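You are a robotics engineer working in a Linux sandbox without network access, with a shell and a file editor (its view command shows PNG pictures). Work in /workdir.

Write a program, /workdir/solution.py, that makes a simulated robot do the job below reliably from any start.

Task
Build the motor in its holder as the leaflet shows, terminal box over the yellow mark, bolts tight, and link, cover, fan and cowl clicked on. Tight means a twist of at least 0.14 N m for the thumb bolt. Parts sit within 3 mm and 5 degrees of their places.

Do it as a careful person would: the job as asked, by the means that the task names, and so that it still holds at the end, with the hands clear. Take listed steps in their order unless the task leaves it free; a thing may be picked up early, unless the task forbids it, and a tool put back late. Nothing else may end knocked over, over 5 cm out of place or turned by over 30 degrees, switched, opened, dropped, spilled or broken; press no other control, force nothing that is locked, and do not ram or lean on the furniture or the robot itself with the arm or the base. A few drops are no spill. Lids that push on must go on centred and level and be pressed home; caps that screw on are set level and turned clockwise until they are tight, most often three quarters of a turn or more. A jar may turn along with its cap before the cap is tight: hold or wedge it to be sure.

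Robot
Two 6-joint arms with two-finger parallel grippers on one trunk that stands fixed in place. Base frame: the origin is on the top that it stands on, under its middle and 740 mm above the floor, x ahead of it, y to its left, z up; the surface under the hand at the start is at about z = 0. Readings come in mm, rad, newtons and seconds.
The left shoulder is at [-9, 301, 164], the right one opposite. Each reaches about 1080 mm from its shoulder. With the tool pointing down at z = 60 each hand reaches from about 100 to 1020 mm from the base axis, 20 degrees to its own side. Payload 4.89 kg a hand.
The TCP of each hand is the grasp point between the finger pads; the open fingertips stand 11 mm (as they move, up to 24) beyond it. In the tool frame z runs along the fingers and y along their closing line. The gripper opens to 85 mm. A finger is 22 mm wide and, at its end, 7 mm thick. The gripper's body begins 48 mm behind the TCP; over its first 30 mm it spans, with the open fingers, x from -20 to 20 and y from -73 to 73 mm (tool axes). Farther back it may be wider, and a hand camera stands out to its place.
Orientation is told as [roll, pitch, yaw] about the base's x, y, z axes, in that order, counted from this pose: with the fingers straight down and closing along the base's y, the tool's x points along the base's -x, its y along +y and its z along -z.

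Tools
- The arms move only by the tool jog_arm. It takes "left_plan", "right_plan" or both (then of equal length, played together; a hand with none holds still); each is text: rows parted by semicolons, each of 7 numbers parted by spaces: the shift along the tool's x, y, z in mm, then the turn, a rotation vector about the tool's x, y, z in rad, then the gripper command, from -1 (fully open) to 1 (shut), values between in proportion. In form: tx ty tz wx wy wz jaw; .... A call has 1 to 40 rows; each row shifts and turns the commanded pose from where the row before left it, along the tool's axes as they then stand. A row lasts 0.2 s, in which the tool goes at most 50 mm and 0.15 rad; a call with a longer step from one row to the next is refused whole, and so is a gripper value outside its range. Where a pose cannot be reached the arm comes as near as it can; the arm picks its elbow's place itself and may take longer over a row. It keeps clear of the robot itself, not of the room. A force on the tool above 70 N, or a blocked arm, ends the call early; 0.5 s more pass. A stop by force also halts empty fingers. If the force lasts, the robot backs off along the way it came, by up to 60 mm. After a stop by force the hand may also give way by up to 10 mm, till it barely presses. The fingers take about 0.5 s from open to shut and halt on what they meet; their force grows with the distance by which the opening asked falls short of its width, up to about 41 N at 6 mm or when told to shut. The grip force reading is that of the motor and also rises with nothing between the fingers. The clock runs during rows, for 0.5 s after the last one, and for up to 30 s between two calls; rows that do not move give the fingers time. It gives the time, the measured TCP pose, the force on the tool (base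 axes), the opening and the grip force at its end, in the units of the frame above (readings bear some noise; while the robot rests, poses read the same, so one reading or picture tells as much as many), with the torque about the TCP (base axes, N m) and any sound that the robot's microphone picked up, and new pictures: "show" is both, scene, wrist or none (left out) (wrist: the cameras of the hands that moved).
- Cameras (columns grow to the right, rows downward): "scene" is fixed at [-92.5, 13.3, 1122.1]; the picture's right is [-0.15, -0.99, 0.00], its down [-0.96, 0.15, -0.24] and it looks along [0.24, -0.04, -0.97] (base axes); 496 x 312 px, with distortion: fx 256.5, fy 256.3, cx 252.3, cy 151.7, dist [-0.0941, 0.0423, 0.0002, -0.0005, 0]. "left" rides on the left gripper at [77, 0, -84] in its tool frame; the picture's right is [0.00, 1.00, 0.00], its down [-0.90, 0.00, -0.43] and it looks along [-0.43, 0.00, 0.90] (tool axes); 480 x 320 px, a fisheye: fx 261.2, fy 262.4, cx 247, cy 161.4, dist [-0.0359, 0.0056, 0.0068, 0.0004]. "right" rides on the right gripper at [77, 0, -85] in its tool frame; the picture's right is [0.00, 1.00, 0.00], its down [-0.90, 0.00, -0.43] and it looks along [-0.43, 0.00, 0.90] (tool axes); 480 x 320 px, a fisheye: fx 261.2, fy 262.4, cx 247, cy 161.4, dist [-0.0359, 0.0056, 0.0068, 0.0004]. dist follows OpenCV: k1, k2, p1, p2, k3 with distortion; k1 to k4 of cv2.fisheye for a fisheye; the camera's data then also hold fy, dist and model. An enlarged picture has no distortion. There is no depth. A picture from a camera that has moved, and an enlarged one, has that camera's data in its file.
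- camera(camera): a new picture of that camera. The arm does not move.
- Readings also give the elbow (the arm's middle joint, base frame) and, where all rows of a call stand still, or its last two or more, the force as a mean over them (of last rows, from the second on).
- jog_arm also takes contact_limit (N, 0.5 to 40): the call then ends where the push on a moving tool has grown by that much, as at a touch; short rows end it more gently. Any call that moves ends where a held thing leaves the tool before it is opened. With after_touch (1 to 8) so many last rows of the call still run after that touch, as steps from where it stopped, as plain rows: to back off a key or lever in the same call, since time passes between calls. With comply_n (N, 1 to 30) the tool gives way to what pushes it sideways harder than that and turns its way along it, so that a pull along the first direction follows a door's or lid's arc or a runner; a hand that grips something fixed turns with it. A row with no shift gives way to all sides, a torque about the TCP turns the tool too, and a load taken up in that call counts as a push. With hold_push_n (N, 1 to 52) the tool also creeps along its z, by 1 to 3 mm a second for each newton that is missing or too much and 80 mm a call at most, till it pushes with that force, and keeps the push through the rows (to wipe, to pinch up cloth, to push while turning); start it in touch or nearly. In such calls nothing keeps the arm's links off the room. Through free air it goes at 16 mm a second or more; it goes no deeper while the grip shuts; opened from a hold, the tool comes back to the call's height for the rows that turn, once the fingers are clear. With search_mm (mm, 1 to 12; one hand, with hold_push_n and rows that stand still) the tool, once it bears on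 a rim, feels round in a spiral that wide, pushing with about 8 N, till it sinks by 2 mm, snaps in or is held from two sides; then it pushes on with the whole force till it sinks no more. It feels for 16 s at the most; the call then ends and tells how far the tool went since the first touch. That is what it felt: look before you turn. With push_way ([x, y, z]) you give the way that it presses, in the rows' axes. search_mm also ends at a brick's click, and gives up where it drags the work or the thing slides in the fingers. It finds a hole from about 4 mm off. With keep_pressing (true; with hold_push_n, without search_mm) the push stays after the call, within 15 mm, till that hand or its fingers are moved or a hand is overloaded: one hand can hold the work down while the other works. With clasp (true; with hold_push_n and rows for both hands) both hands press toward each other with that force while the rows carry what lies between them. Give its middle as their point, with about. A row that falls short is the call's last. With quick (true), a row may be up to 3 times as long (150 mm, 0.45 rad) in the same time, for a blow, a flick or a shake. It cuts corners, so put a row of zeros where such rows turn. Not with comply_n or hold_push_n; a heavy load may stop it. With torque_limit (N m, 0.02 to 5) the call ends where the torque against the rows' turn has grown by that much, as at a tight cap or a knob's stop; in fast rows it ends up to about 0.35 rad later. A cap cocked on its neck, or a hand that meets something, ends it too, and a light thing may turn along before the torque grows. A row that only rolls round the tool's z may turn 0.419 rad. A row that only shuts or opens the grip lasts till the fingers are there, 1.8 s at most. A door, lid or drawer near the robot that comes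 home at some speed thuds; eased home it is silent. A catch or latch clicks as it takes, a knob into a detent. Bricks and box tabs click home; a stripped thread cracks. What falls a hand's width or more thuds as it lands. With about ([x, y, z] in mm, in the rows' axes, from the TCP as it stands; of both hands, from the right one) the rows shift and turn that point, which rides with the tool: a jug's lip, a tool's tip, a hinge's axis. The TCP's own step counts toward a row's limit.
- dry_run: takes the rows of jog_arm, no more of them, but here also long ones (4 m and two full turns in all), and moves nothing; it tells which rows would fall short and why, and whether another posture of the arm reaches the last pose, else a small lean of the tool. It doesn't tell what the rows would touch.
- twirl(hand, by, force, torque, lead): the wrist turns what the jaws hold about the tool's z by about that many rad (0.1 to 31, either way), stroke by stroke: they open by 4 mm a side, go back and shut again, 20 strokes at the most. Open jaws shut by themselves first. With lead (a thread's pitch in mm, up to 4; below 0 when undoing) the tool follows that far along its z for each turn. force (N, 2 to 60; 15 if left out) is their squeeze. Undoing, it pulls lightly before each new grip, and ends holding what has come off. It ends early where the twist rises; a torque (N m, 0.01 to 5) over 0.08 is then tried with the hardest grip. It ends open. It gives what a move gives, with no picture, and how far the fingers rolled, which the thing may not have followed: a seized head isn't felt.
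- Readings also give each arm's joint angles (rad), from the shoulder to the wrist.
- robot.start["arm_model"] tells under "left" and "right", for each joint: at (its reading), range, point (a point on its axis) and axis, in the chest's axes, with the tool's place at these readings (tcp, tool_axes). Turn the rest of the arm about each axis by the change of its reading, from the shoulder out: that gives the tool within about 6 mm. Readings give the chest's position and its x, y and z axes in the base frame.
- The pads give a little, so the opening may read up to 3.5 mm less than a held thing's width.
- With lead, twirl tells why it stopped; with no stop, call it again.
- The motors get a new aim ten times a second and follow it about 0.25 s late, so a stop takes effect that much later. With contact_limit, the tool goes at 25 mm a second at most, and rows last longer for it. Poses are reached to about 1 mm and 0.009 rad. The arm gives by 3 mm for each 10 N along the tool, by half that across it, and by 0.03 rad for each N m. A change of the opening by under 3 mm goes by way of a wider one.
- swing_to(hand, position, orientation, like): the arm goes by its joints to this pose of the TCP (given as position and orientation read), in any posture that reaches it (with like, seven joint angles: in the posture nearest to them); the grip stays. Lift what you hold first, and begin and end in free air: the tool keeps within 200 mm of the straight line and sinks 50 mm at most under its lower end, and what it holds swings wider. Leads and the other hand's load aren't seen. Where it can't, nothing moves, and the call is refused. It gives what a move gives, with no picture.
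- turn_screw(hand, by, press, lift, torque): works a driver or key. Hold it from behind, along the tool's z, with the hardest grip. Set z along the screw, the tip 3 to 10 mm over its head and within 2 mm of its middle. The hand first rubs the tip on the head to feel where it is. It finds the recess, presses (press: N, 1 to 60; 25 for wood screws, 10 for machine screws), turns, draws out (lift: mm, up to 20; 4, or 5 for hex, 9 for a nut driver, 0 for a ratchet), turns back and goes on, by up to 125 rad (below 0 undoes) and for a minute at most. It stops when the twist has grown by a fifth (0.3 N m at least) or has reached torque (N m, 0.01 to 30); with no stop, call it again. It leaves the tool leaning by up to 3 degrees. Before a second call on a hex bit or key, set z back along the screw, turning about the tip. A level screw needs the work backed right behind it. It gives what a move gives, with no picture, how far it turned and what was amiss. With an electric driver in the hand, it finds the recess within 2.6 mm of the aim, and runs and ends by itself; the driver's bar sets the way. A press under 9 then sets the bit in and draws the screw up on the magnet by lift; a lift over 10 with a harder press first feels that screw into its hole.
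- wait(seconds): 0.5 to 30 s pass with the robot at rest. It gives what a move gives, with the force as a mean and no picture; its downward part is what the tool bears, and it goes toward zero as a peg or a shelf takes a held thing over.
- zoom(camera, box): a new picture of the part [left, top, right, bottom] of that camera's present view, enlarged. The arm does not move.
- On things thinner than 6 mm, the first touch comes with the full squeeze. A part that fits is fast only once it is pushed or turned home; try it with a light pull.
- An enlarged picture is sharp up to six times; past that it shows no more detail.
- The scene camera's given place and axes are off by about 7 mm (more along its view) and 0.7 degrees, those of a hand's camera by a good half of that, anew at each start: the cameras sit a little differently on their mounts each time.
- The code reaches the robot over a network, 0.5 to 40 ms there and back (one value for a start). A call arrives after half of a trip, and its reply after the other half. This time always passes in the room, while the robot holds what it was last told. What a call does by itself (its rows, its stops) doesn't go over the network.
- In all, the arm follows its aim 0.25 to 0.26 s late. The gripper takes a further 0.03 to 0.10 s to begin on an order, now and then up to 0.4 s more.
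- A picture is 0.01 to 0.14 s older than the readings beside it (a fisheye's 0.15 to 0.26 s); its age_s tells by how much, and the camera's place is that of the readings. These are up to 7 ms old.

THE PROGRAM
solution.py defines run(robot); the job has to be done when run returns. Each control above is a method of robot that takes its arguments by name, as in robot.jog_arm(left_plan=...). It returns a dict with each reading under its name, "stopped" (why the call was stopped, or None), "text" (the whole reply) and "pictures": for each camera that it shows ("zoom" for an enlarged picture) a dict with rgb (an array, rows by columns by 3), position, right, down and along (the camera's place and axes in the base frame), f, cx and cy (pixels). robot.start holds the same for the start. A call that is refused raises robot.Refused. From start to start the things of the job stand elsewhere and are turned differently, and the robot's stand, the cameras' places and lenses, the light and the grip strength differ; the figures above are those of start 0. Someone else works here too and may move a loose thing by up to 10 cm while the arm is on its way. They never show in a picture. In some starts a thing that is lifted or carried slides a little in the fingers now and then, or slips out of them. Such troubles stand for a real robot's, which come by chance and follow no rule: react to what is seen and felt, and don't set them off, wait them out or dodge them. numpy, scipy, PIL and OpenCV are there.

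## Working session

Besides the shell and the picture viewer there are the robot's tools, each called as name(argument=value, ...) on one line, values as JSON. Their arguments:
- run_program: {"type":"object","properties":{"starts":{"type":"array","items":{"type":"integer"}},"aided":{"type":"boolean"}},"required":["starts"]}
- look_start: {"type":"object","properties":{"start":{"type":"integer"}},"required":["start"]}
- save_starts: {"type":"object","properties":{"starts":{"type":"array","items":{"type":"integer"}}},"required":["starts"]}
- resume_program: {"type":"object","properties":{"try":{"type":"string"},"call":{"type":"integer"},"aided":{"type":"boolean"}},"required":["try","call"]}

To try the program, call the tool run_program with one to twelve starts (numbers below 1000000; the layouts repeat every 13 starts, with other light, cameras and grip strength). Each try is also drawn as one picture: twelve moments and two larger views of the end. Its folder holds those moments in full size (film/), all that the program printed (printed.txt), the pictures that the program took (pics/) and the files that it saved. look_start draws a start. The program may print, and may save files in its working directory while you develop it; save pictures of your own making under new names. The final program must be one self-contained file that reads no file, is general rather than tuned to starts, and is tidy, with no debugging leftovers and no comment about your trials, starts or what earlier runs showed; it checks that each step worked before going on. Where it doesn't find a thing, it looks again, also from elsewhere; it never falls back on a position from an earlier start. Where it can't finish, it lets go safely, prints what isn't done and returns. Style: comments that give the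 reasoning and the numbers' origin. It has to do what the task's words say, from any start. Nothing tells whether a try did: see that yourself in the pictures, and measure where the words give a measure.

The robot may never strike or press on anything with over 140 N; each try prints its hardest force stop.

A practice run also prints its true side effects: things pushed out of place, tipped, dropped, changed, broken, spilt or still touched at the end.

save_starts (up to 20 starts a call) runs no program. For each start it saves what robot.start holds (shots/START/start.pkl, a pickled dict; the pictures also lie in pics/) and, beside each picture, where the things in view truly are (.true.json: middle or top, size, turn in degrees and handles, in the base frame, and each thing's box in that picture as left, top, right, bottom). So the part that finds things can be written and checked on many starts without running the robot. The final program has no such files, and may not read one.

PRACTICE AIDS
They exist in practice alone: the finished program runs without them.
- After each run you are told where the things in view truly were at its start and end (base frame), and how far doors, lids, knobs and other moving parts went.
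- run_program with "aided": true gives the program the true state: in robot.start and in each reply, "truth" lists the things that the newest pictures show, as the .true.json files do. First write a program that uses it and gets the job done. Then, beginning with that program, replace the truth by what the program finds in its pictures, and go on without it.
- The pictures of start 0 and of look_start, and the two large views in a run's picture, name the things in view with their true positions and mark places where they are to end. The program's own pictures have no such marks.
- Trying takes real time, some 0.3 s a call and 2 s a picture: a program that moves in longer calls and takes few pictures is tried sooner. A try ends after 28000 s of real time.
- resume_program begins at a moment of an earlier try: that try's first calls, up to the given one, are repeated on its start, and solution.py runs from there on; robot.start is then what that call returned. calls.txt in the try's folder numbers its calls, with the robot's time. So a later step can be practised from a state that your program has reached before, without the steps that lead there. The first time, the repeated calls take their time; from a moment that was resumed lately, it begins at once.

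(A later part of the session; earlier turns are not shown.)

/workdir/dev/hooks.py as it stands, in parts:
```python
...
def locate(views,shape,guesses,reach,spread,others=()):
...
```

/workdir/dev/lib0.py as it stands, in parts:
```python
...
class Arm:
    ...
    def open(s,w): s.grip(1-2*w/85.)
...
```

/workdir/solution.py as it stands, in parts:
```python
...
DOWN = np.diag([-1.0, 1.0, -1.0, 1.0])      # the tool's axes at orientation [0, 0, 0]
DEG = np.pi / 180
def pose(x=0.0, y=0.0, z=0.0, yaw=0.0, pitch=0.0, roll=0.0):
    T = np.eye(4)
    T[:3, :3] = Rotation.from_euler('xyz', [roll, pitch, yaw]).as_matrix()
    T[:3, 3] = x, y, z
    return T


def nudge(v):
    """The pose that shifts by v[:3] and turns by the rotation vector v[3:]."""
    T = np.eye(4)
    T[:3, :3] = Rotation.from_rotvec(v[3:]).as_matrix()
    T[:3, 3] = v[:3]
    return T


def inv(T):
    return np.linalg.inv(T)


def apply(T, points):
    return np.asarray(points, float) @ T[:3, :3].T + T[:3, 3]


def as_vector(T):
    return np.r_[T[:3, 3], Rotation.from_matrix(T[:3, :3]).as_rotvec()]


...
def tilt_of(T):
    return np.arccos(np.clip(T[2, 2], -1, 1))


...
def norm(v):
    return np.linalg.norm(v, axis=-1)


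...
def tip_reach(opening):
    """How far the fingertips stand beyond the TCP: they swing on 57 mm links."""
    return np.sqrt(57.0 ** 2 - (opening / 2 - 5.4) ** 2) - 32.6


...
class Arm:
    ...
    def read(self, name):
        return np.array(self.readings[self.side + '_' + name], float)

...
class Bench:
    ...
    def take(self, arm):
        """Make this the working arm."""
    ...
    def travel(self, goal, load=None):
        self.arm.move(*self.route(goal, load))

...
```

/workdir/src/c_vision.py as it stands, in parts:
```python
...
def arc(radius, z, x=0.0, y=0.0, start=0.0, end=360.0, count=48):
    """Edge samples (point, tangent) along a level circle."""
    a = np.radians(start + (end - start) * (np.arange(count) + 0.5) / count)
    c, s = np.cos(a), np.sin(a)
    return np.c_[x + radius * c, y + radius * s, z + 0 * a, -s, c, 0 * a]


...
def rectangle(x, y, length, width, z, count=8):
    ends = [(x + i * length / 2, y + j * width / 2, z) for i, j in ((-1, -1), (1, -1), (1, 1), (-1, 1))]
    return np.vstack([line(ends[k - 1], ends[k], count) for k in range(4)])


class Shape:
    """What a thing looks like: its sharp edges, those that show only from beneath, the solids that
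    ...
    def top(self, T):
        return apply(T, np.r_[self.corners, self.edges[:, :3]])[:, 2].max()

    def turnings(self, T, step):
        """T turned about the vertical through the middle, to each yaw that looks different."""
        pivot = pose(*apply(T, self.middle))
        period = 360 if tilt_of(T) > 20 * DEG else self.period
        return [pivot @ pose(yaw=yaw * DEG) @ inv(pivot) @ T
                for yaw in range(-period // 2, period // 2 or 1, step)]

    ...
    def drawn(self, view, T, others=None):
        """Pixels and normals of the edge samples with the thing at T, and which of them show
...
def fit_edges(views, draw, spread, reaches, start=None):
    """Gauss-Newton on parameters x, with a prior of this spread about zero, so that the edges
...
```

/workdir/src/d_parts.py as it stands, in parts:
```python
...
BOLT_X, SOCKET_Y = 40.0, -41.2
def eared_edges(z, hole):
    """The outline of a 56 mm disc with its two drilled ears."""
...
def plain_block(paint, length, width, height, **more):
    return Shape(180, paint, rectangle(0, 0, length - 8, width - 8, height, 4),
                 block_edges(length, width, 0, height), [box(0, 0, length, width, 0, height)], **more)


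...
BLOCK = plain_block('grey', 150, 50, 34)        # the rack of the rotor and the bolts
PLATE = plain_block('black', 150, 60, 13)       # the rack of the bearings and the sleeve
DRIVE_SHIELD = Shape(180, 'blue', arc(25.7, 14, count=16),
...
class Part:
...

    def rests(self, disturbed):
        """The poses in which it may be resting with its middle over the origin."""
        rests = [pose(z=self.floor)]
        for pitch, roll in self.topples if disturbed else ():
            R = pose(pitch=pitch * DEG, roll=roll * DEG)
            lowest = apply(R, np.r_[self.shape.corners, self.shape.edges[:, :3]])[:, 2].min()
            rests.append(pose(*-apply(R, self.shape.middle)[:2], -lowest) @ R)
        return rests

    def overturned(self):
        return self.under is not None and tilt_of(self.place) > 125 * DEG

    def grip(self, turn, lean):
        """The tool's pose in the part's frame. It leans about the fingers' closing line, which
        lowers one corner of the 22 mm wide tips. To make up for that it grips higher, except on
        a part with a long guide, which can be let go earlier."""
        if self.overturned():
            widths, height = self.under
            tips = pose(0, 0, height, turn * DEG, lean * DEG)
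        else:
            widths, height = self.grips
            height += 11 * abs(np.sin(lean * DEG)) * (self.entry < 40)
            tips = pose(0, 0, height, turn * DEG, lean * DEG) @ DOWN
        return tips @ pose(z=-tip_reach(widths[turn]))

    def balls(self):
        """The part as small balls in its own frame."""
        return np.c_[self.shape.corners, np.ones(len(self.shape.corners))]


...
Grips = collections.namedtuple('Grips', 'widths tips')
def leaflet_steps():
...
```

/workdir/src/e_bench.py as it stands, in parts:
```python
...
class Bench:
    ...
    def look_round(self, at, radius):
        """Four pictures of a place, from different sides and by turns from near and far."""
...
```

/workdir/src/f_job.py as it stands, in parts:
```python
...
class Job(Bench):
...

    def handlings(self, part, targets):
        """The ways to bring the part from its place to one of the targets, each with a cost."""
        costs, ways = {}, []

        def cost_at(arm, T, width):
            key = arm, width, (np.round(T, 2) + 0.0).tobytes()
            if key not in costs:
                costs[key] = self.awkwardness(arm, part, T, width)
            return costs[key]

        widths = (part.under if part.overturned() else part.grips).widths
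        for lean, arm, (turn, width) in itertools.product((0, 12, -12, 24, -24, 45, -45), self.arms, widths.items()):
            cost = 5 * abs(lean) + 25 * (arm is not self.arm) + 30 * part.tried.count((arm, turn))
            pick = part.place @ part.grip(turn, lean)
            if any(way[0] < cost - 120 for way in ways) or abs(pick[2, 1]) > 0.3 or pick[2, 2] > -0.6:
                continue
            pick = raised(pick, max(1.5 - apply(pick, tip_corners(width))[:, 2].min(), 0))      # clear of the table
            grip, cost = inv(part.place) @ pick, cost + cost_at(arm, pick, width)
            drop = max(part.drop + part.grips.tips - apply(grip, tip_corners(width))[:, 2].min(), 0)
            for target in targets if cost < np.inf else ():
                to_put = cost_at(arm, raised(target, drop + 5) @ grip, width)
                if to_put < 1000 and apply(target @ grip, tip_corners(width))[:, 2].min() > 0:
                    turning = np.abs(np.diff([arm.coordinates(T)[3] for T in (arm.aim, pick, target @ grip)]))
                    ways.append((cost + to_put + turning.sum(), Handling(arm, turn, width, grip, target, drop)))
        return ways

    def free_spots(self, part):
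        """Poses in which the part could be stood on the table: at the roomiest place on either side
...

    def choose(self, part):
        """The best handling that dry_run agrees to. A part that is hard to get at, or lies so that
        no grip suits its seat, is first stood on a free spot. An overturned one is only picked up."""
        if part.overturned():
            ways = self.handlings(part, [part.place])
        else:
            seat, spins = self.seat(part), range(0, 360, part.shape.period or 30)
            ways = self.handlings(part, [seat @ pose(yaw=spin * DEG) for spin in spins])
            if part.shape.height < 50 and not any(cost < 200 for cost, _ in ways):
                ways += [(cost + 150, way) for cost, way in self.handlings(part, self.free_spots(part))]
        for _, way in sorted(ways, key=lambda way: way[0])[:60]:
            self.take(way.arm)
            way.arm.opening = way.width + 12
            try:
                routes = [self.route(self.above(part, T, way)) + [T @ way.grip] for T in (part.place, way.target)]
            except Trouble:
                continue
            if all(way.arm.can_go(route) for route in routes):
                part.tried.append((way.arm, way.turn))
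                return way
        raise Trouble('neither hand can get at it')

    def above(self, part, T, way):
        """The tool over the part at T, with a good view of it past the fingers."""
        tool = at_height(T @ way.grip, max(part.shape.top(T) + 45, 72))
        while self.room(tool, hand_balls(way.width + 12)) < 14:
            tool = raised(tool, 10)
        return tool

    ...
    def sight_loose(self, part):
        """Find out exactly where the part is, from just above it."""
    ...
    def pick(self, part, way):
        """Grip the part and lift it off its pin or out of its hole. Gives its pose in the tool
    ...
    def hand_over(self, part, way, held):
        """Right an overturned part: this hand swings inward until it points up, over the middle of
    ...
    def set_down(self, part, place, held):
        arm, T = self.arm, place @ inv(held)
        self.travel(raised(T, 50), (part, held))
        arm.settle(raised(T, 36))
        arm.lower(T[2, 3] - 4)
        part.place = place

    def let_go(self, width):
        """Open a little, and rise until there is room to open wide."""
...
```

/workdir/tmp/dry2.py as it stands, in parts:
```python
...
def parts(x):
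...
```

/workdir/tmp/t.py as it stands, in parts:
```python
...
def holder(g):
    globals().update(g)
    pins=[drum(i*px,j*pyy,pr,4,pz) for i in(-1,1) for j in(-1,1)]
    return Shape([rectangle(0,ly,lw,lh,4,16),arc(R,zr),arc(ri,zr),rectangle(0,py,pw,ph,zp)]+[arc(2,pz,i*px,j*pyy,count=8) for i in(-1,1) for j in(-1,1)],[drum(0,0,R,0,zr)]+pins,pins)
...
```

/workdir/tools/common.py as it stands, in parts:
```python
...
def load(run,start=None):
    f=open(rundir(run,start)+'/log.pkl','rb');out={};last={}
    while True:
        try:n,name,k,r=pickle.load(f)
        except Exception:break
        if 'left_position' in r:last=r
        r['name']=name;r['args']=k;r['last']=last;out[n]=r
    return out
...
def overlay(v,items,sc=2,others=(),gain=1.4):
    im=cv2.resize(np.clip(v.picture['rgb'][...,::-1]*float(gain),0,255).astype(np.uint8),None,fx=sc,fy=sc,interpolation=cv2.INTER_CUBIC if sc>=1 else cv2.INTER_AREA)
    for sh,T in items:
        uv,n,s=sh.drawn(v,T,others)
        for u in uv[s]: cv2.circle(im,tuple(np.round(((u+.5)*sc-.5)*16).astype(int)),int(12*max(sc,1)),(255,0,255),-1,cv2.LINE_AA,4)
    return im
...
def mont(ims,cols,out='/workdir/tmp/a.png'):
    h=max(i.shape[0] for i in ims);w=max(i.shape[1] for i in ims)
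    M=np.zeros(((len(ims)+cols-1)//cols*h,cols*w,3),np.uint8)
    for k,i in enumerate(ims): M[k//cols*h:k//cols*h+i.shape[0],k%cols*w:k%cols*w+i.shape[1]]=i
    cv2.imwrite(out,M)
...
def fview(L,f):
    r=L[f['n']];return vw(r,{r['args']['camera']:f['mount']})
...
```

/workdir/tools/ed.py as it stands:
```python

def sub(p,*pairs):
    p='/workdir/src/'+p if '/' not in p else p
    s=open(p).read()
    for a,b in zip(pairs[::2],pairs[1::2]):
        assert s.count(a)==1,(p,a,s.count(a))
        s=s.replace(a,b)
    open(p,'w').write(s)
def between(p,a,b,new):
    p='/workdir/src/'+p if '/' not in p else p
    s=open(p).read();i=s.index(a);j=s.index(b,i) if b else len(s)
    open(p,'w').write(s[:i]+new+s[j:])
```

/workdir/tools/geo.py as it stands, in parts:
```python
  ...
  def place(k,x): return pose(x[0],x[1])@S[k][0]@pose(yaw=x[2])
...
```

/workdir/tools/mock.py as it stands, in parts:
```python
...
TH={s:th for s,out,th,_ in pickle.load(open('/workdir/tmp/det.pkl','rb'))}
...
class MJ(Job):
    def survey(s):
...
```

View /workdir/tmp/a.png

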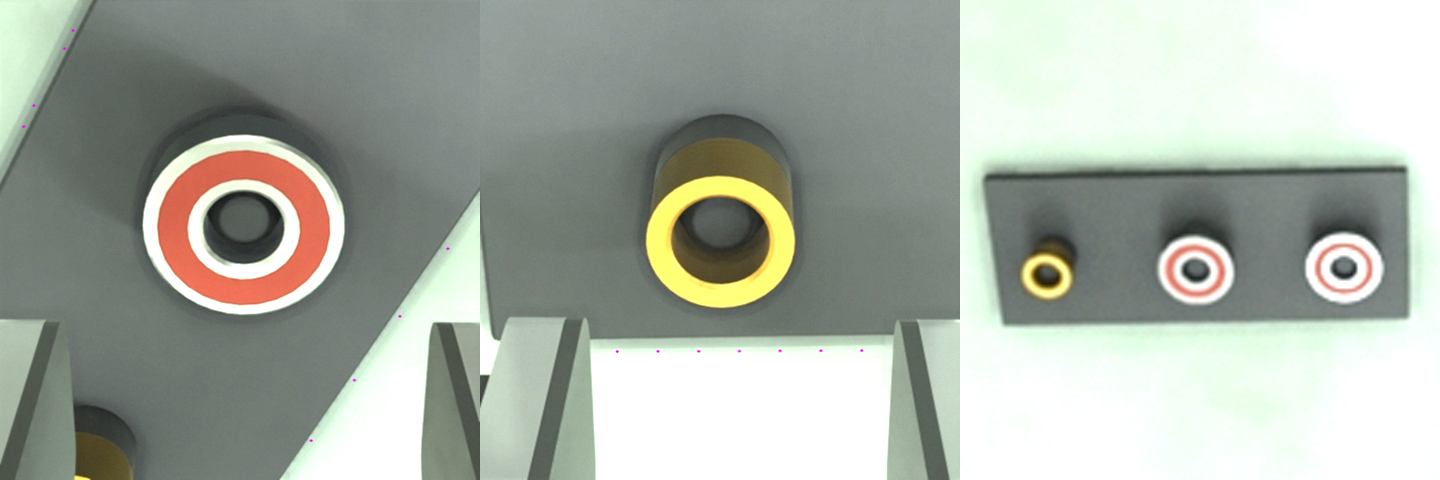

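```bash
cd /workdir && python - <<'E'
exec(open('/workdir/tools/ed.py').read())
sub('d_parts.py',"plain_block('black', 150, 60, 13)       #","plain_block('black', 150, 60, 5)        #")
between('d_parts.py','    def grip(self','    def balls','''    def grip(self, turn, lean):
        """The tool's pose in the part's frame. It leans about the fingers' closing line, which
        lowers one corner of the 22 mm wide tips. To make up for that it grips higher, except on
        a part with a long guide, which can be let go earlier. Square to the part's axis, the tips
        go 8 mm past it."""
        widths, height = self.under if self.overturned() else self.grips
        if abs(lean) == 90:
            tips = pose(0, 0, height + 3, turn * DEG, lean * DEG) @ pose(z=-8) @ DOWN
        elif self.overturned():
            tips = pose(0, 0, height, turn * DEG, lean * DEG)
        else:
            height += 11 * abs(np.sin(lean * DEG)) * (self.entry < 40)
            tips = pose(0, 0, height, turn * DEG, lean * DEG) @ DOWN
        return tips @ pose(z=-tip_reach(widths[turn]))

''')
sub('f_job.py','def handlings(self, part, targets):','def handlings(self, part, targets, leans=(0, 12, -12, 24, -24, 45, -45)):',
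'itertools.product((0, 12, -12, 24, -24, 45, -45), self.arms','itertools.product(leans, self.arms',
'''                ways += [(cost + 150, way) for cost, way in self.handlings(part, self.free_spots(part))]
''','''                ways += [(cost + 150, way) for cost, way in self.handlings(part, self.free_spots(part))]
            if tilt_of(part.place) > 60 * DEG:
                ways += self.handlings(part, [self.laid_at(part, T) for T in self.free_spots(part)[::6]], (90, -90))
''','''    def choose(''','''    def laid_at(self, part, spot):
        """The part lying on a spot as it lies now, with its top away from the holder."""
        R = nudge(np.r_[0, 0, 0, as_vector(part.place)[3:]])
        R = pose(yaw=np.arctan2(*(spot - self.holder)[1::-1, 3]) - np.arctan2(R[1, 2], R[0, 2])) @ R
        return pose(*spot[:2, 3]) @ part.shape.resting(R)

    def choose(''','''is first stood on a free spot. An overturned one is only picked up.''','''is first put on a free spot. An overturned one is only picked up.''')
between('d_parts.py','    def rests(','    def overturned','''    def rests(self, disturbed):
        """The poses in which it may be resting with its middle over the origin."""
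        return [pose(z=self.floor)] + [self.shape.resting(pose(pitch=pitch * DEG, roll=roll * DEG))
                                       for pitch, roll in self.topples if disturbed]

''')
sub('c_vision.py','''    def turnings(''','''    def resting(self, R):
        """The thing turned by R, on the table with its middle over the origin."""
        return pose(*-apply(R, self.middle)[:2], self.top(DOWN @ R)) @ R

    def turnings(''')
open('/workdir/dev/flip.py','w').write('''
# dev experiment: turn parts upside down by the hand-over, look at them
def build(self):
    self.survey()
    which={0:[0,2],1:[3,4],2:[8],3:[11,12]}[START(self)]
    for k in which:
        part=self.parts[k]
        up,under=part.grips,part.under
        narrow=min(under.widths.values())<23
        part.grips=Grips(under.widths if k in(0,2,8) else {t:w for t,w in up.widths.items() if k!=4 or w==24},under.tips+1 if narrow else up.tips)
        ways=sorted(self.handlings(part,[part.place],(0,)),key=lambda w:w[0]);way=ways[0][1]
        self.take(way.arm);way.arm.opening=way.width+12
        self.travel(self.above(part,part.place,way));self.sight_loose(part)
        held,_=self.pick(part,way)
        F=pose(z=part.shape.height,pitch=np.pi)      # pretend the underside is the top
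        part.grips=Grips(under.widths,part.shape.height-under.tips);part.under=Grips(None,part.grips.tips-1)
        try:
            w=self.hand_over(part,way._replace(turn=(-way.turn)%360),held@F)
            self.set_down(part,w.target,inv(w.grip));part.place=w.target@inv(F);self.let_go(w.width)
            vs=self.look_round(apply(part.place,part.shape.middle),part.shape.radius+12)
            _pickle.dump(dict(ns=[v.n for v in vs],T=part.place,mount=self.arm.mount),open('under%d.pkl'%k,'wb'))
            print('flipped',part.name,apply(part.place,part.shape.middle))
        except Trouble as e: print('TROUBLE',part.name,e);self.let_go(way.width)
        part.grips,part.under=up,under
Job.build=build
def START(job):
    y=job.parts[0].place[:2,3]
    return int(np.argmin([norm(y-p) for p in XY]))
''')
E
export OMP_NUM_THREADS=1 OPENBLAS_NUM_THREADS=1
python - <<'E'
exec(open('/workdir/tools/common.py').read())
R=pickle.load(open('/workdir/tmp/det.pkl','rb'));TH={s:th for s,_,th,_ in R}
XY=[[t['centre'][:2] for t in TH[l] if t['name']=='drive shield'][0] for l in (0,11,7,9)]
open('/workdir/dev/flip.py','a').write('XY=%r\n'%XY);print(XY)
E
(REST=-1 timeout 250 python tools/mock.py 1 3 > tmp/m1.txt 2>&1 &  REST=1 timeout 250 python tools/mock.py 7 9 > tmp/m2.txt 2>&1; wait); cat tmp/m1.txt tmp/m2.txt | cut -c1-600; cat src/*.py dev/hooks.py dev/flip.py dev/dbg.py > solution.py
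```

```text
[[78.0, 100.0], [258.0, -54.0], [66.0, 153.0], [7.0, 135.0]]
1 rows 3802 cpu 10 4/10 4/10 shiL*^180:0/0 shiR:0/14 beaR:0/15 staR*^180:0/0 staL:0/0 linR*^180:0/0 linL:0/29 covR*^180:0/0 covL:0/22 rotL*^90:53/0 rotL^45:0/30 sleR^45:4/49 beaR:0/31 shiR*^180:3/0 shiL:0/24 bolL^45:1104/0 bolL*^90:52/0 bolL^45:7/0 fanL*^180:0/0 fanR:0/21 cowL*^180:2/2 cowR:0/7 []
3 rows 2524 cpu 6 4/10 4/10 shiL*^180:8/3 shiR:0/14 beaR:0/15 staR*^180:0/0 staL:0/0 linR*^180:0/0 linL:0/29 covR*^180:0/0 covL:0/22 rotL*^90:38/0 rotL*^90:5/0 rotR*^90:5/0 rotR*^90:5/0 rotR*^90:5/0 rotR*^90:5/0 rotL*^90:5/0 rotL*^90:5/0 rotL*^90:5/0 rotL*^90:5/0 TROUBLE the rotor could not be fitted []
7 rows 3301 cpu 10 4/10 4/10 shiL*^168:0/0 shiR:0/14 beaR:0/15 staR*^180:0/0 staL:0/0 linR*^90:0/0 linL*^45:47/0 linL:1/29 covL*^45:28/0 covL:2/22 rotL*^90:31/0 rotL^45:0/30 sleL:5/56 beaL:5/31 shiR*^180:0/0 shiL:0/24 bolL*^90:25/0 bolL^45:19/0 bolL^45:1104/0 fanL*^180:0/0 fanR:0/21 cowR^45:0/1 []
9 rows 1902 cpu 5 4/10 4/10 shiL*^180:0/0 shiR:27/14 beaR:26/15 staR*^180:0/0 staL:0/0 linL*^45:0/0 linL:0/29 covL*^90:0/0 covL*^90:0/0 covL*^90:0/0 covL*^90:0/0 covL*^90:0/0 covL*^90:0/0 covL*^90:0/0 covL*^90:0/0 covL*^90:0/0 covL*^90:0/0 TROUBLE the cover could not be fitted []
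```

run_program(starts=[0,11,7,9], aided=true)

```text
start 0: the program ran to its end; ended at 244 s after 108 calls; force stops 0; side effects: none; picture: runs/024_start0/film.png
truly, at the start (base frame, mm): drive shield middle [78.0, 100.0, 9.0], turned -81.0 degrees; ball bearing middle [273.0, 279.0, 17.0], turned -101.0 degrees; small stator middle [214.0, 134.0, 20.0], turned -71.0 degrees; rotor middle [343.0, -231.0, 58.0], turned -91.0 degrees; spacer sleeve middle [375.0, 260.0, 18.0], turned -101.0 degrees; ball bearing middle [324.0, 270.0, 17.0], turned -101.0 degrees; rear shield middle [74.0, -129.0, 13.0], turned -110.0 degrees; thumb bolt middle [344.0, -175.0, 42.0], turned -91.0 degrees; thumb bolt middle [342.0, -287.0, 42.0], turned -91.0 degrees; terminal cover middle [123.0, 265.0, 13.0], turned -126.0 degrees; fan middle [186.0, -231.0, 9.0], turned -96.0 degrees; fan cowl middle [232.0, -339.0, 13.0], turned -60.0 degrees; safety goggles middle [528.0, -490.0, 37.0], turned -105.0 degrees; leaflet middle [515.0, -84.0, 133.0], turned -87.0 degrees; drilled block middle [343.0, -231.0, 17.0], turned -91.0 degrees; bearing plate middle [324.0, 270.0, 9.0], turned -101.0 degrees
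truly, at the end (base frame, mm): drive shield middle [119.0, 182.0, 9.0], turned 90.0 degrees; ball bearing middle [273.0, 279.0, 17.0], turned -101.0 degrees; small stator middle [246.0, 120.0, 20.0], turned 89.0 degrees; rotor middle [343.0, -231.0, 58.0], turned -91.0 degrees; spacer sleeve middle [375.0, 260.0, 18.0], turned -101.0 degrees; ball bearing middle [324.0, 270.0, 17.0], turned -101.0 degrees; rear shield middle [74.0, -129.0, 13.0], turned -110.0 degrees; thumb bolt middle [344.0, -175.0, 42.0], turned -91.0 degrees; thumb bolt middle [342.0, -287.0, 42.0], turned -91.0 degrees; terminal cover middle [123.0, 265.0, 13.0], turned -126.0 degrees; fan middle [186.0, -231.0, 9.0], turned -96.0 degrees; fan cowl middle [232.0, -339.0, 13.0], turned -60.0 degrees; bearing plate middle [324.0, 270.0, 9.0], turned -101.0 degrees; leaflet middle [515.0, -84.0, 133.0], turned -87.0 degrees
flipped drive shield [119.14 180.54   9.  ]
flipped stator [258.7  119.53  20.  ]
The motor is built.
real time 417 cpu 19

start 11: the program ran to its end; ended at 90 s after 46 calls; force stops 0; side effects: none; picture: runs/024_start11/film.png
truly, at the start (base frame, mm): drive shield middle [258.0, -54.0, 9.0], turned 126.0 degrees; ball bearing middle [87.0, -173.0, 17.0], turned 95.0 degrees; small stator middle [114.0, -50.0, 20.0], turned 99.0 degrees; rotor middle [4.0, 207.0, 58.0], turned 83.0 degrees; spacer sleeve middle [-17.0, -183.0, 18.0], turned 95.0 degrees; ball bearing middle [35.0, -178.0, 17.0], turned 95.0 degrees; rear shield middle [286.0, 276.0, 13.0], turned 73.0 degrees; thumb bolt middle [-3.0, 151.0, 42.0], turned 83.0 degrees; thumb bolt middle [11.0, 262.0, 42.0], turned 83.0 degrees; delta link middle [216.0, -212.0, 10.0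], turned 104.0 degrees; terminal cover middle [209.0, -164.0, 13.0], turned 93.0 degrees; fan middle [160.0, 277.0, 9.0], turned 120.0 degrees; fan cowl middle [228.0, 441.0, 13.0], turned 111.0 degrees
truly, at the end (base frame, mm): drive shield middle [258.0, -54.0, 9.0], turned 126.0 degrees; ball bearing middle [87.0, -173.0, 17.0], turned 95.0 degrees; small stator middle [114.0, -50.0, 20.0], turned 99.0 degrees; rotor middle [4.0, 207.0, 58.0], turned 83.0 degrees; spacer sleeve middle [-17.0, -183.0, 18.0], turned 95.0 degrees; ball bearing middle [35.0, -178.0, 17.0], turned 95.0 degrees; rear shield middle [286.0, 276.0, 13.0], turned 73.0 degrees; thumb bolt middle [11.0, 262.0, 42.0], turned 83.0 degrees; delta link middle [196.0, -225.0, 8.0], turned 103.0 degrees; terminal cover middle [209.0, -164.0, 13.0], turned 93.0 degrees; fan middle [160.0, 277.0, 9.0], turned 120.0 degrees; fan cowl middle [228.0, 441.0, 13.0], turned 111.0 degrees; bearing plate middle [35.0, -178.0, 9.0], turned 95.0 degrees
TROUBLE link the left arm has no free way
Stopped: the left arm has no free way. Not done: drive shield, first bearing, stator, link, cover, rotor, sleeve, second bearing, rear shield, first bolt, second bolt, fan, cowl, tightening the bolts.
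real time 151 cpu 18

start 7: the program ran to its end; ended at 175 s after 78 calls; force stops 0; side effects: none; picture: runs/024_start7/film.png
truly, at the start (base frame, mm): drive shield middle [66.0, 153.0, 9.0], turned -70.0 degrees; ball bearing middle [201.0, 392.0, 17.0], turned -89.0 degrees; small stator middle [218.0, 221.0, 20.0], turned -72.0 degrees; rotor middle [279.0, -54.0, 58.0], turned -127.0 degrees; spacer sleeve middle [305.0, 395.0, 18.0], turned -89.0 degrees; ball bearing middle [253.0, 393.0, 17.0], turned -89.0 degrees; rear shield middle [59.0, -111.0, 13.0], turned -109.0 degrees; thumb bolt middle [313.0, -9.0, 42.0], turned -127.0 degrees; thumb bolt middle [246.0, -99.0, 42.0], turned -127.0 degrees; delta link middle [137.0, 254.0, 10.0], turned -60.0 degrees; terminal cover middle [126.0, 304.0, 13.0], turned -78.0 degrees; fan middle [155.0, -147.0, 9.0], turned -65.0 degrees; fan cowl middle [183.0, -267.0, 13.0], turned -121.0 degrees; leaflet middle [478.0, 138.0, 133.0], turned -94.0 degrees; safety goggles middle [528.0, -390.0, 37.0], turned -105.0 degrees; drilled block middle [279.0, -54.0, 17.0], turned -127.0 degrees
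truly, at the end (base frame, mm): drive shield middle [66.0, 153.0, 9.0], turned -70.0 degrees; ball bearing middle [201.0, 392.0, 17.0], turned -89.0 degrees; small stator middle [218.0, 221.0, 20.0], turned -72.0 degrees; rotor middle [279.0, -54.0, 58.0], turned -127.0 degrees; spacer sleeve middle [305.0, 395.0, 18.0], turned -89.0 degrees; ball bearing middle [253.0, 393.0, 17.0], turned -89.0 degrees; rear shield middle [117.0, -61.0, 13.0], turned -91.0 degrees; thumb bolt middle [313.0, -9.0, 42.0], turned -127.0 degrees; thumb bolt middle [246.0, -99.0, 42.0], turned -127.0 degrees; delta link middle [137.0, 254.0, 10.0], turned -60.0 degrees; terminal cover middle [126.0, 304.0, 13.0], turned -78.0 degrees; fan middle [155.0, -147.0, 9.0], turned -65.0 degrees; fan cowl middle [183.0, -267.0, 13.0], turned -121.0 degrees; drilled block middle [279.0, -54.0, 17.0], turned -127.0 degrees; leaflet middle [478.0, 138.0, 133.0], turned -94.0 degrees
flipped rear shield [117.92 -60.09  12.9 ]
The motor is built.
real time 311 cpu 18

start 9: the program ran to its end; ended at 267 s after 120 calls; force stops 0; side effects: none; picture: runs/024_start9/film.png
truly, at the start (base frame, mm): drive shield middle [7.0, 135.0, 9.0], turned -43.0 degrees; ball bearing middle [139.0, 275.0, 17.0], turned -77.0 degrees; small stator middle [231.0, 137.0, 20.0], turned -104.0 degrees; rotor middle [332.0, -167.0, 58.0], turned -83.0 degrees; spacer sleeve middle [240.0, 298.0, 18.0], turned -77.0 degrees; ball bearing middle [189.0, 287.0, 17.0], turned -77.0 degrees; rear shield middle [2.0, -144.0, 13.0], turned -119.0 degrees; thumb bolt middle [325.0, -112.0, 42.0], turned -83.0 degrees; thumb bolt middle [338.0, -223.0, 42.0], turned -83.0 degrees; delta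 link middle [9.0, 221.0, 10.0], turned -59.0 degrees; terminal cover middle [148.0, 124.0, 13.0], turned -66.0 degrees; fan middle [230.0, -125.0, 9.0], turned -121.0 degrees; fan cowl middle [185.0, -346.0, 13.0], turned -84.0 degrees; leaflet middle [481.0, -10.0, 133.0], turned -91.0 degrees; safety goggles middle [478.0, -490.0, 37.0], turned -105.0 degrees; drilled block middle [332.0, -167.0, 17.0], turned -83.0 degrees
truly, at the end (base frame, mm): drive shield middle [7.0, 135.0, 9.0], turned -43.0 degrees; ball bearing middle [139.0, 275.0, 17.0], turned -77.0 degrees; small stator middle [231.0, 137.0, 20.0], turned -104.0 degrees; rotor middle [332.0, -167.0, 58.0], turned -83.0 degrees; spacer sleeve middle [240.0, 298.0, 18.0], turned -77.0 degrees; ball bearing middle [189.0, 287.0, 17.0], turned -77.0 degrees; rear shield middle [2.0, -144.0, 13.0], turned -119.0 degrees; thumb bolt middle [325.0, -112.0, 42.0], turned -83.0 degrees; thumb bolt middle [338.0, -223.0, 42.0], turned -83.0 degrees; delta link middle [9.0, 221.0, 10.0], turned -59.0 degrees; terminal cover middle [148.0, 124.0, 13.0], turned -66.0 degrees; fan middle [88.0, 180.0, 9.0], turned -148.0 degrees; fan cowl middle [89.0, 100.0, 13.0], turned -141.0 degrees; bearing plate middle [189.0, 287.0, 9.0], turned -77.0 degrees
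flipped fan [ 88.26 179.89   9.  ]
flipped cowl [88.16 99.89 12.5 ]
The motor is built.
real time 456 cpu 19
```

```bash
cd /workdir && tail -22 runs/024_start11/out.txt | cut -c1-220; grep -E 'CAL|ASSIGN' runs/024_start*/out.txt | cut -c1-330; grep CAL runs/023_start[07]/out.txt runs/022_start{9,11}/out.txt
export OMP_NUM_THREADS=1 OPENBLAS_NUM_THREADS=1; cat > tools/under.py <<'E'
exec(open('/workdir/tools/common.py').read())
def unders():
    out={}
    for p in sorted(glob.glob('/workdir/runs/0*/under*.pkl')):
        run,s,k=map(int,re.findall(r'\d+',p));u=pickle.load(open(p,'rb'));L=load(run,s)
        u['views']=[fview(L,dict(n=n,mount=u['mount'])) for n in u['ns']];u['truth']=L[u['ns'][0]].get('truth');out[k]=u
    return out
P=leaflet_steps()
E
cat > tmp/v.py <<'E'
exec(open('/workdir/tools/under.py').read())
U=unders()
mont([overlay(u['views'][0],[],1,gain=1.5) for u in U.values()]+[cv2.resize(cv2.imread(sorted(glob.glob('/workdir/runs/024_start11/film/*'))[0]),(480,302))],3)
E
timeout 300 python tmp/v.py
```

```text
  FIT #29 calibrate HOLDER share 0.76 mid [105.7 130.7  17.1] tilt 0.3 yaw 90 d [3.7 0.9 1.4] cpu 0.3
  FIT #31 calibrate HOLDER share 0.83 mid [100.9 133.7  16.7] tilt 0.1 yaw 90 d [-1.1  3.8  1. ] cpu 0.3
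  FIT #33 calibrate HOLDER share 0.77 mid [ 98.7 128.8  16.7] tilt 0.4 yaw 90 d [-3.3 -1.   1. ] cpu 0.2
  FIT #35 calibrate HOLDER share 0.76 mid [102.8 126.1  17.2] tilt 0.4 yaw 90 d [ 0.8 -3.7  1.5] cpu 0.2
  CAL left [ 1.63  2.59 -0.32 -0.14  0.25  0.13] [101.96 129.85] 89.78543449904403
  ASSIGN shield[254,-50,9] bearing[82,-170,17] stator[101,-54,20] link[215,-214,10] cover[208,-164,12] rotor[2,208,58] sleeve[-20,-179,18] bearing[31,-174,17] shield[285,272,13] bolt[11,261,42] bolt[-6,155,42] fan[160,27
   #36 79s jog_a l [215.0, -214.4, 72.1] [-0.002, -0.004, 1.745] F [0.9, -0.4, -0.4] T [0.02, 0.01, 0.01] w 27.5 0.1  
   #37 zoom {'camera': 'left', 'box': [193, 119, 293, 219]}
  FIT #37 sight_loose LINK share 0.56 mid [ 215.9 -212.2   10.1] tilt 0.0 yaw 105 d [0.9 1.5 0. ] cpu 0.9
   #38 81s jog_a l [216.5, -212.5, 50.3] [-0.001, -0.005, 1.84] F [-0.5, 0.0, 0.0] T [-0.02, -0.01, -0.02] w 27.5 0.1  
   #39 82s jog_a l [216.2, -212.1, 38.0] [-0.001, -0.005, 1.84] F [-0.3, -0.4, 0.5] T [0.0, 0.01, 0.02] w 27.5 0.0 {'contact_limit': 6} 
   #40 83s jog_a l [216.2, -212.1, 38.1] [-0.003, 0.004, 1.84] F [0.14, 0.07, -0.04] T [0.0, -0.01, 0.0] w 15.8 37.3  
   #41 zoom {'camera': 'left', 'box': [193, 150, 291, 248]}
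  FIT #41 sight_held LINK share 0.57 mid [ 216.6 -211.6   10.1] tilt 0.4 yaw 105 d [0.3 0.5 0.1] cpu 0.0
   #42 85s jog_a l [216.3, -212.4, 77.7] [-0.002, -0.004, 1.839] F [0.8, -0.5, -0.2] T [0.05, -0.05, 0.02] w 15.8 37.7  
TROUBLE link the left arm has no free way
   #43 86s jog_a l [216.3, -212.4, 77.7] [-0.002, -0.004, 1.839] F [0.05, 0.12, -0.01] T [-0.02, -0.04, -0.02] w 25.8 0.2  
   #44 87s jog_a l [216.3, -212.4, 107.9] [-0.002, -0.004, 1.839] F [0.8, 0.6, 0.5] T [0.02, 0.04, 0.01] w 25.8 0.1  
   #45 88s jog_a l [216.4, -212.4, 107.8] [-0.002, -0.004, 1.839] F [-0.18, -0.04, 0.13] T [0.03, 0.01, 0.0] w 85.1 0.0  
Stopped: the left arm has no free way. Not done: drive shield, first bearing, stator, link, cover, rotor, sleeve, second bearing, rear shield, first bolt, second bolt, fan, cowl, tightening the bolts.
   #46 90s jog_a l [215.3, -212.4, 299.4] [-0.003, 0.003, 1.839] F [-1.0, -0.2, 0.3] T [0.0, 0.01, -0.01] w 35.5 0.1  
real time 151 cpu 18
runs/024_start0/out.txt:  CAL right [ 3.25 -0.76 -7.4   0.07 -0.35  0.1 ] [197.65 -29.92] -89.77841305384207
runs/024_start0/out.txt:  CAL left [ 1.11  0.83  4.45 -0.4  -0.01  0.27] [197.61 -30.03] -90.41604106826443
runs/024_start0/out.txt:  ASSIGN shield[80,102,9] bearing[321,272,17] stator[224,145,20] link[42,284,10] cover[120,272,12] rotor[342,-226,58] sleeve[375,268,18] bearing[270,281,17] shield[75,-129,13] bolt[340,-281,42] bolt[344,-170,42] fan[186,-226,9] cowl[231,-334,12]
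runs/024_start11/out.txt:  CAL right [ 0.28  0.96 -1.88 -0.06 -0.08 -0.24] [102.01 129.83] 90.0404181135336
runs/024_start11/out.txt:  CAL left [ 1.63  2.59 -0.32 -0.14  0.25  0.13] [101.96 129.85] 89.78543449904403
runs/024_start11/out.txt:  ASSIGN shield[254,-50,9] bearing[82,-170,17] stator[101,-54,20] link[215,-214,10] cover[208,-164,12] rotor[2,208,58] sleeve[-20,-179,18] bearing[31,-174,17] shield[285,272,13] bolt[11,261,42] bolt[-6,155,42] fan[160,275,9] cowl[228,439,12]
runs/024_start7/out.txt:  CAL right [ 0.82  2.32 -0.31  0.45  0.15 -0.34] [197.86  69.75] -90.05793645730566
runs/024_start7/out.txt:  CAL left [ 1.3  -3.82 -4.55 -0.29  0.14 -0.37] [197.98  69.88] -90.02276836154259
runs/024_start7/out.txt:  ASSIGN shield[66,155,9] bearing[255,395,17] stator[230,226,20] link[136,251,10] cover[128,306,12] rotor[279,-56,58] sleeve[306,395,18] bearing[202,394,17] shield[60,-110,13] bolt[244,-102,42] bolt[315,-9,42] fan[154,-150,9] cowl[182,-270,12]
runs/024_start9/out.txt:  CAL right [-3.5   5.07 -1.3   0.11 -0.1   0.33] [148.   -30.12] -89.98259658420244
runs/024_start9/out.txt:  CAL left [-4.11 -0.75 -6.08  0.14  0.1  -0.23] [148.   -30.18] -90.07034996158605
runs/024_start9/out.txt:  ASSIGN shield[4,128,9] bearing[186,281,17] stator[241,130,20] link[16,216,10] cover[144,118,12] rotor[331,-171,58] sleeve[236,292,18] bearing[136,269,17] shield[10,-149,13] bolt[321,-115,42] bolt[341,-228,42] fan[226,-130,9] cowl[189,-350,12]
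runs/023_start0/out.txt:  CAL right [ 3.5  -1.03 -7.4  -0.   -0.45  0.39] [197.72 -30.12] -90.03098828508129
runs/023_start0/out.txt:  CAL left [ 1.17  0.48  4.59 -0.5  -0.03  0.44] [197.64 -30.09] -90.50723086581336
runs/023_start7/out.txt:  CAL right [ 0.77  2.49 -0.3   0.48  0.21 -0.59] [197.94  69.78] -89.845555555075
runs/023_start7/out.txt:  CAL left [ 1.47 -3.64 -4.72 -0.27  0.09 -0.26] [197.85  69.88] -90.13906775295112
runs/022_start9/out.txt:  CAL right [-3.65  4.75 -1.38  0.07 -0.02  0.15] [147.99 -30.05] -89.78552085816851
runs/022_start9/out.txt:  CAL left [-2.88 -0.57 -6.29  0.19 -0.2   0.09] [147.93 -30.23] -90.42369363863669
runs/022_start11/out.txt:  CAL right [ 0.68  1.05 -1.94 -0.03 -0.17 -0.09] [101.97 129.99] 89.85001166898043
runs/022_start11/out.txt:  CAL left [ 1.5   3.07 -0.49 -0.04  0.3   0.09] [101.99 129.86] 89.89993518501097
```

View /workdir/tmp/a.png

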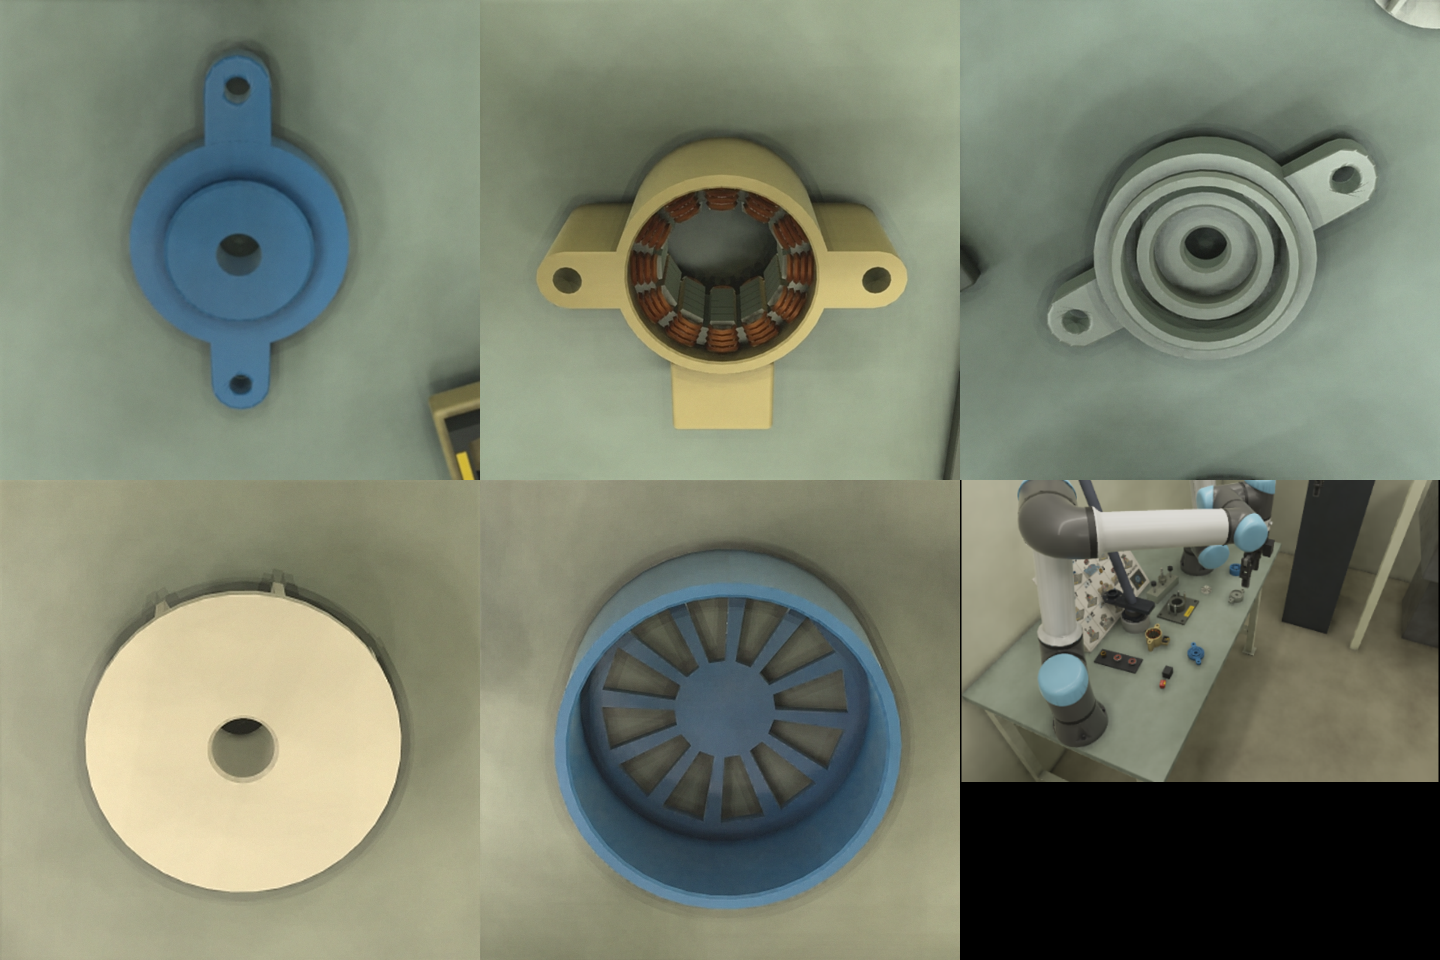

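```bash
cd /workdir && export OMP_NUM_THREADS=1 OPENBLAS_NUM_THREADS=1; cat > tmp/v.py <<'E'
exec(open('/workdir/tools/under.py').read())
U=unders()
def ears(z,h):return eared_edges(z,h)[2:]
M={0:(lambda p:eared_edges(p[0],p[1])+[arc(p[2],0),arc(p[3],0,count=24)],[3,3.05,18.5,5.7]),
2:(lambda p:eared_edges(0,p[0])+[arc(p[1],0),rectangle(0,SOCKET_Y,25,19,p[2])[:24]],[3.4,24.5,10]),
8:(lambda p:ears(p[0],p[1])+[arc(28,p[2]),arc(p[3],0),arc(p[4],0),arc(p[5],p[6]),arc(p[7],p[6])],[12,3.4,3,23.3,21,17.5,2,14.25]),
11:(lambda p:[arc(p[0],0),arc(p[1],0,count=24)],[21.5,4.7]),
12:(lambda p:[arc(27.95,0),arc(p[0],0),arc(9,p[1],count=24)],[26.2,23])}
ims=[]
for k,(mk,p0) in M.items():
    u=U[k];sh0=P[k].shape
    def S(p):return Shape(0,'red',arc(1,1),[arc(.1,5,count=1)+[0,0,0,0,0,0]],sh0.solids,beneath=mk(p))
    T,share=locate(u['views'],S(p0),[u['T']],4,[5,5,.01,.01,.01,.1 if sh0.period else 0])
    def draw(x,v,full):return S(p0+x[3:]).drawn(v,pose(*x[:2])@T@pose(yaw=x[2]),() if full else None)
    x,sh=fit_edges(u['views'],draw,[2,2,.03 if sh0.period else 1e-5]+[8]*len(p0),(8,6,6,4,4,3,3,2.5))
    print(k,round(share,2),round(sh,2),p0+x[3:],(T-u['T'])[:3,3])
    ims.append(overlay(u['views'][2],[(S(p0+x[3:]),pose(*x[:2])@T@pose(yaw=x[2]))],1,gain=1.5))
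mont(ims[:3],3)
E
timeout 300 python tmp/v.py
```

```text
0 0.0 0.0 [ 3.    3.05 18.5   5.7 ] [ -0.03  -0.05 -13.38]
2 0.0 0.0 [ 3.4 24.5 10. ] [ -0.37   0.03 -13.31]
8 0.0 0.0 [12.    3.4   3.   23.3  21.   17.5   2.   14.25] [ -0.02  -0.05 -12.86]
11 0.0 0.0 [21.5  4.7] [  0.15  -0.02 -15.71]
12 0.0 0.0 [26.2 23. ] [  0.05   0.09 -15.5 ]
```

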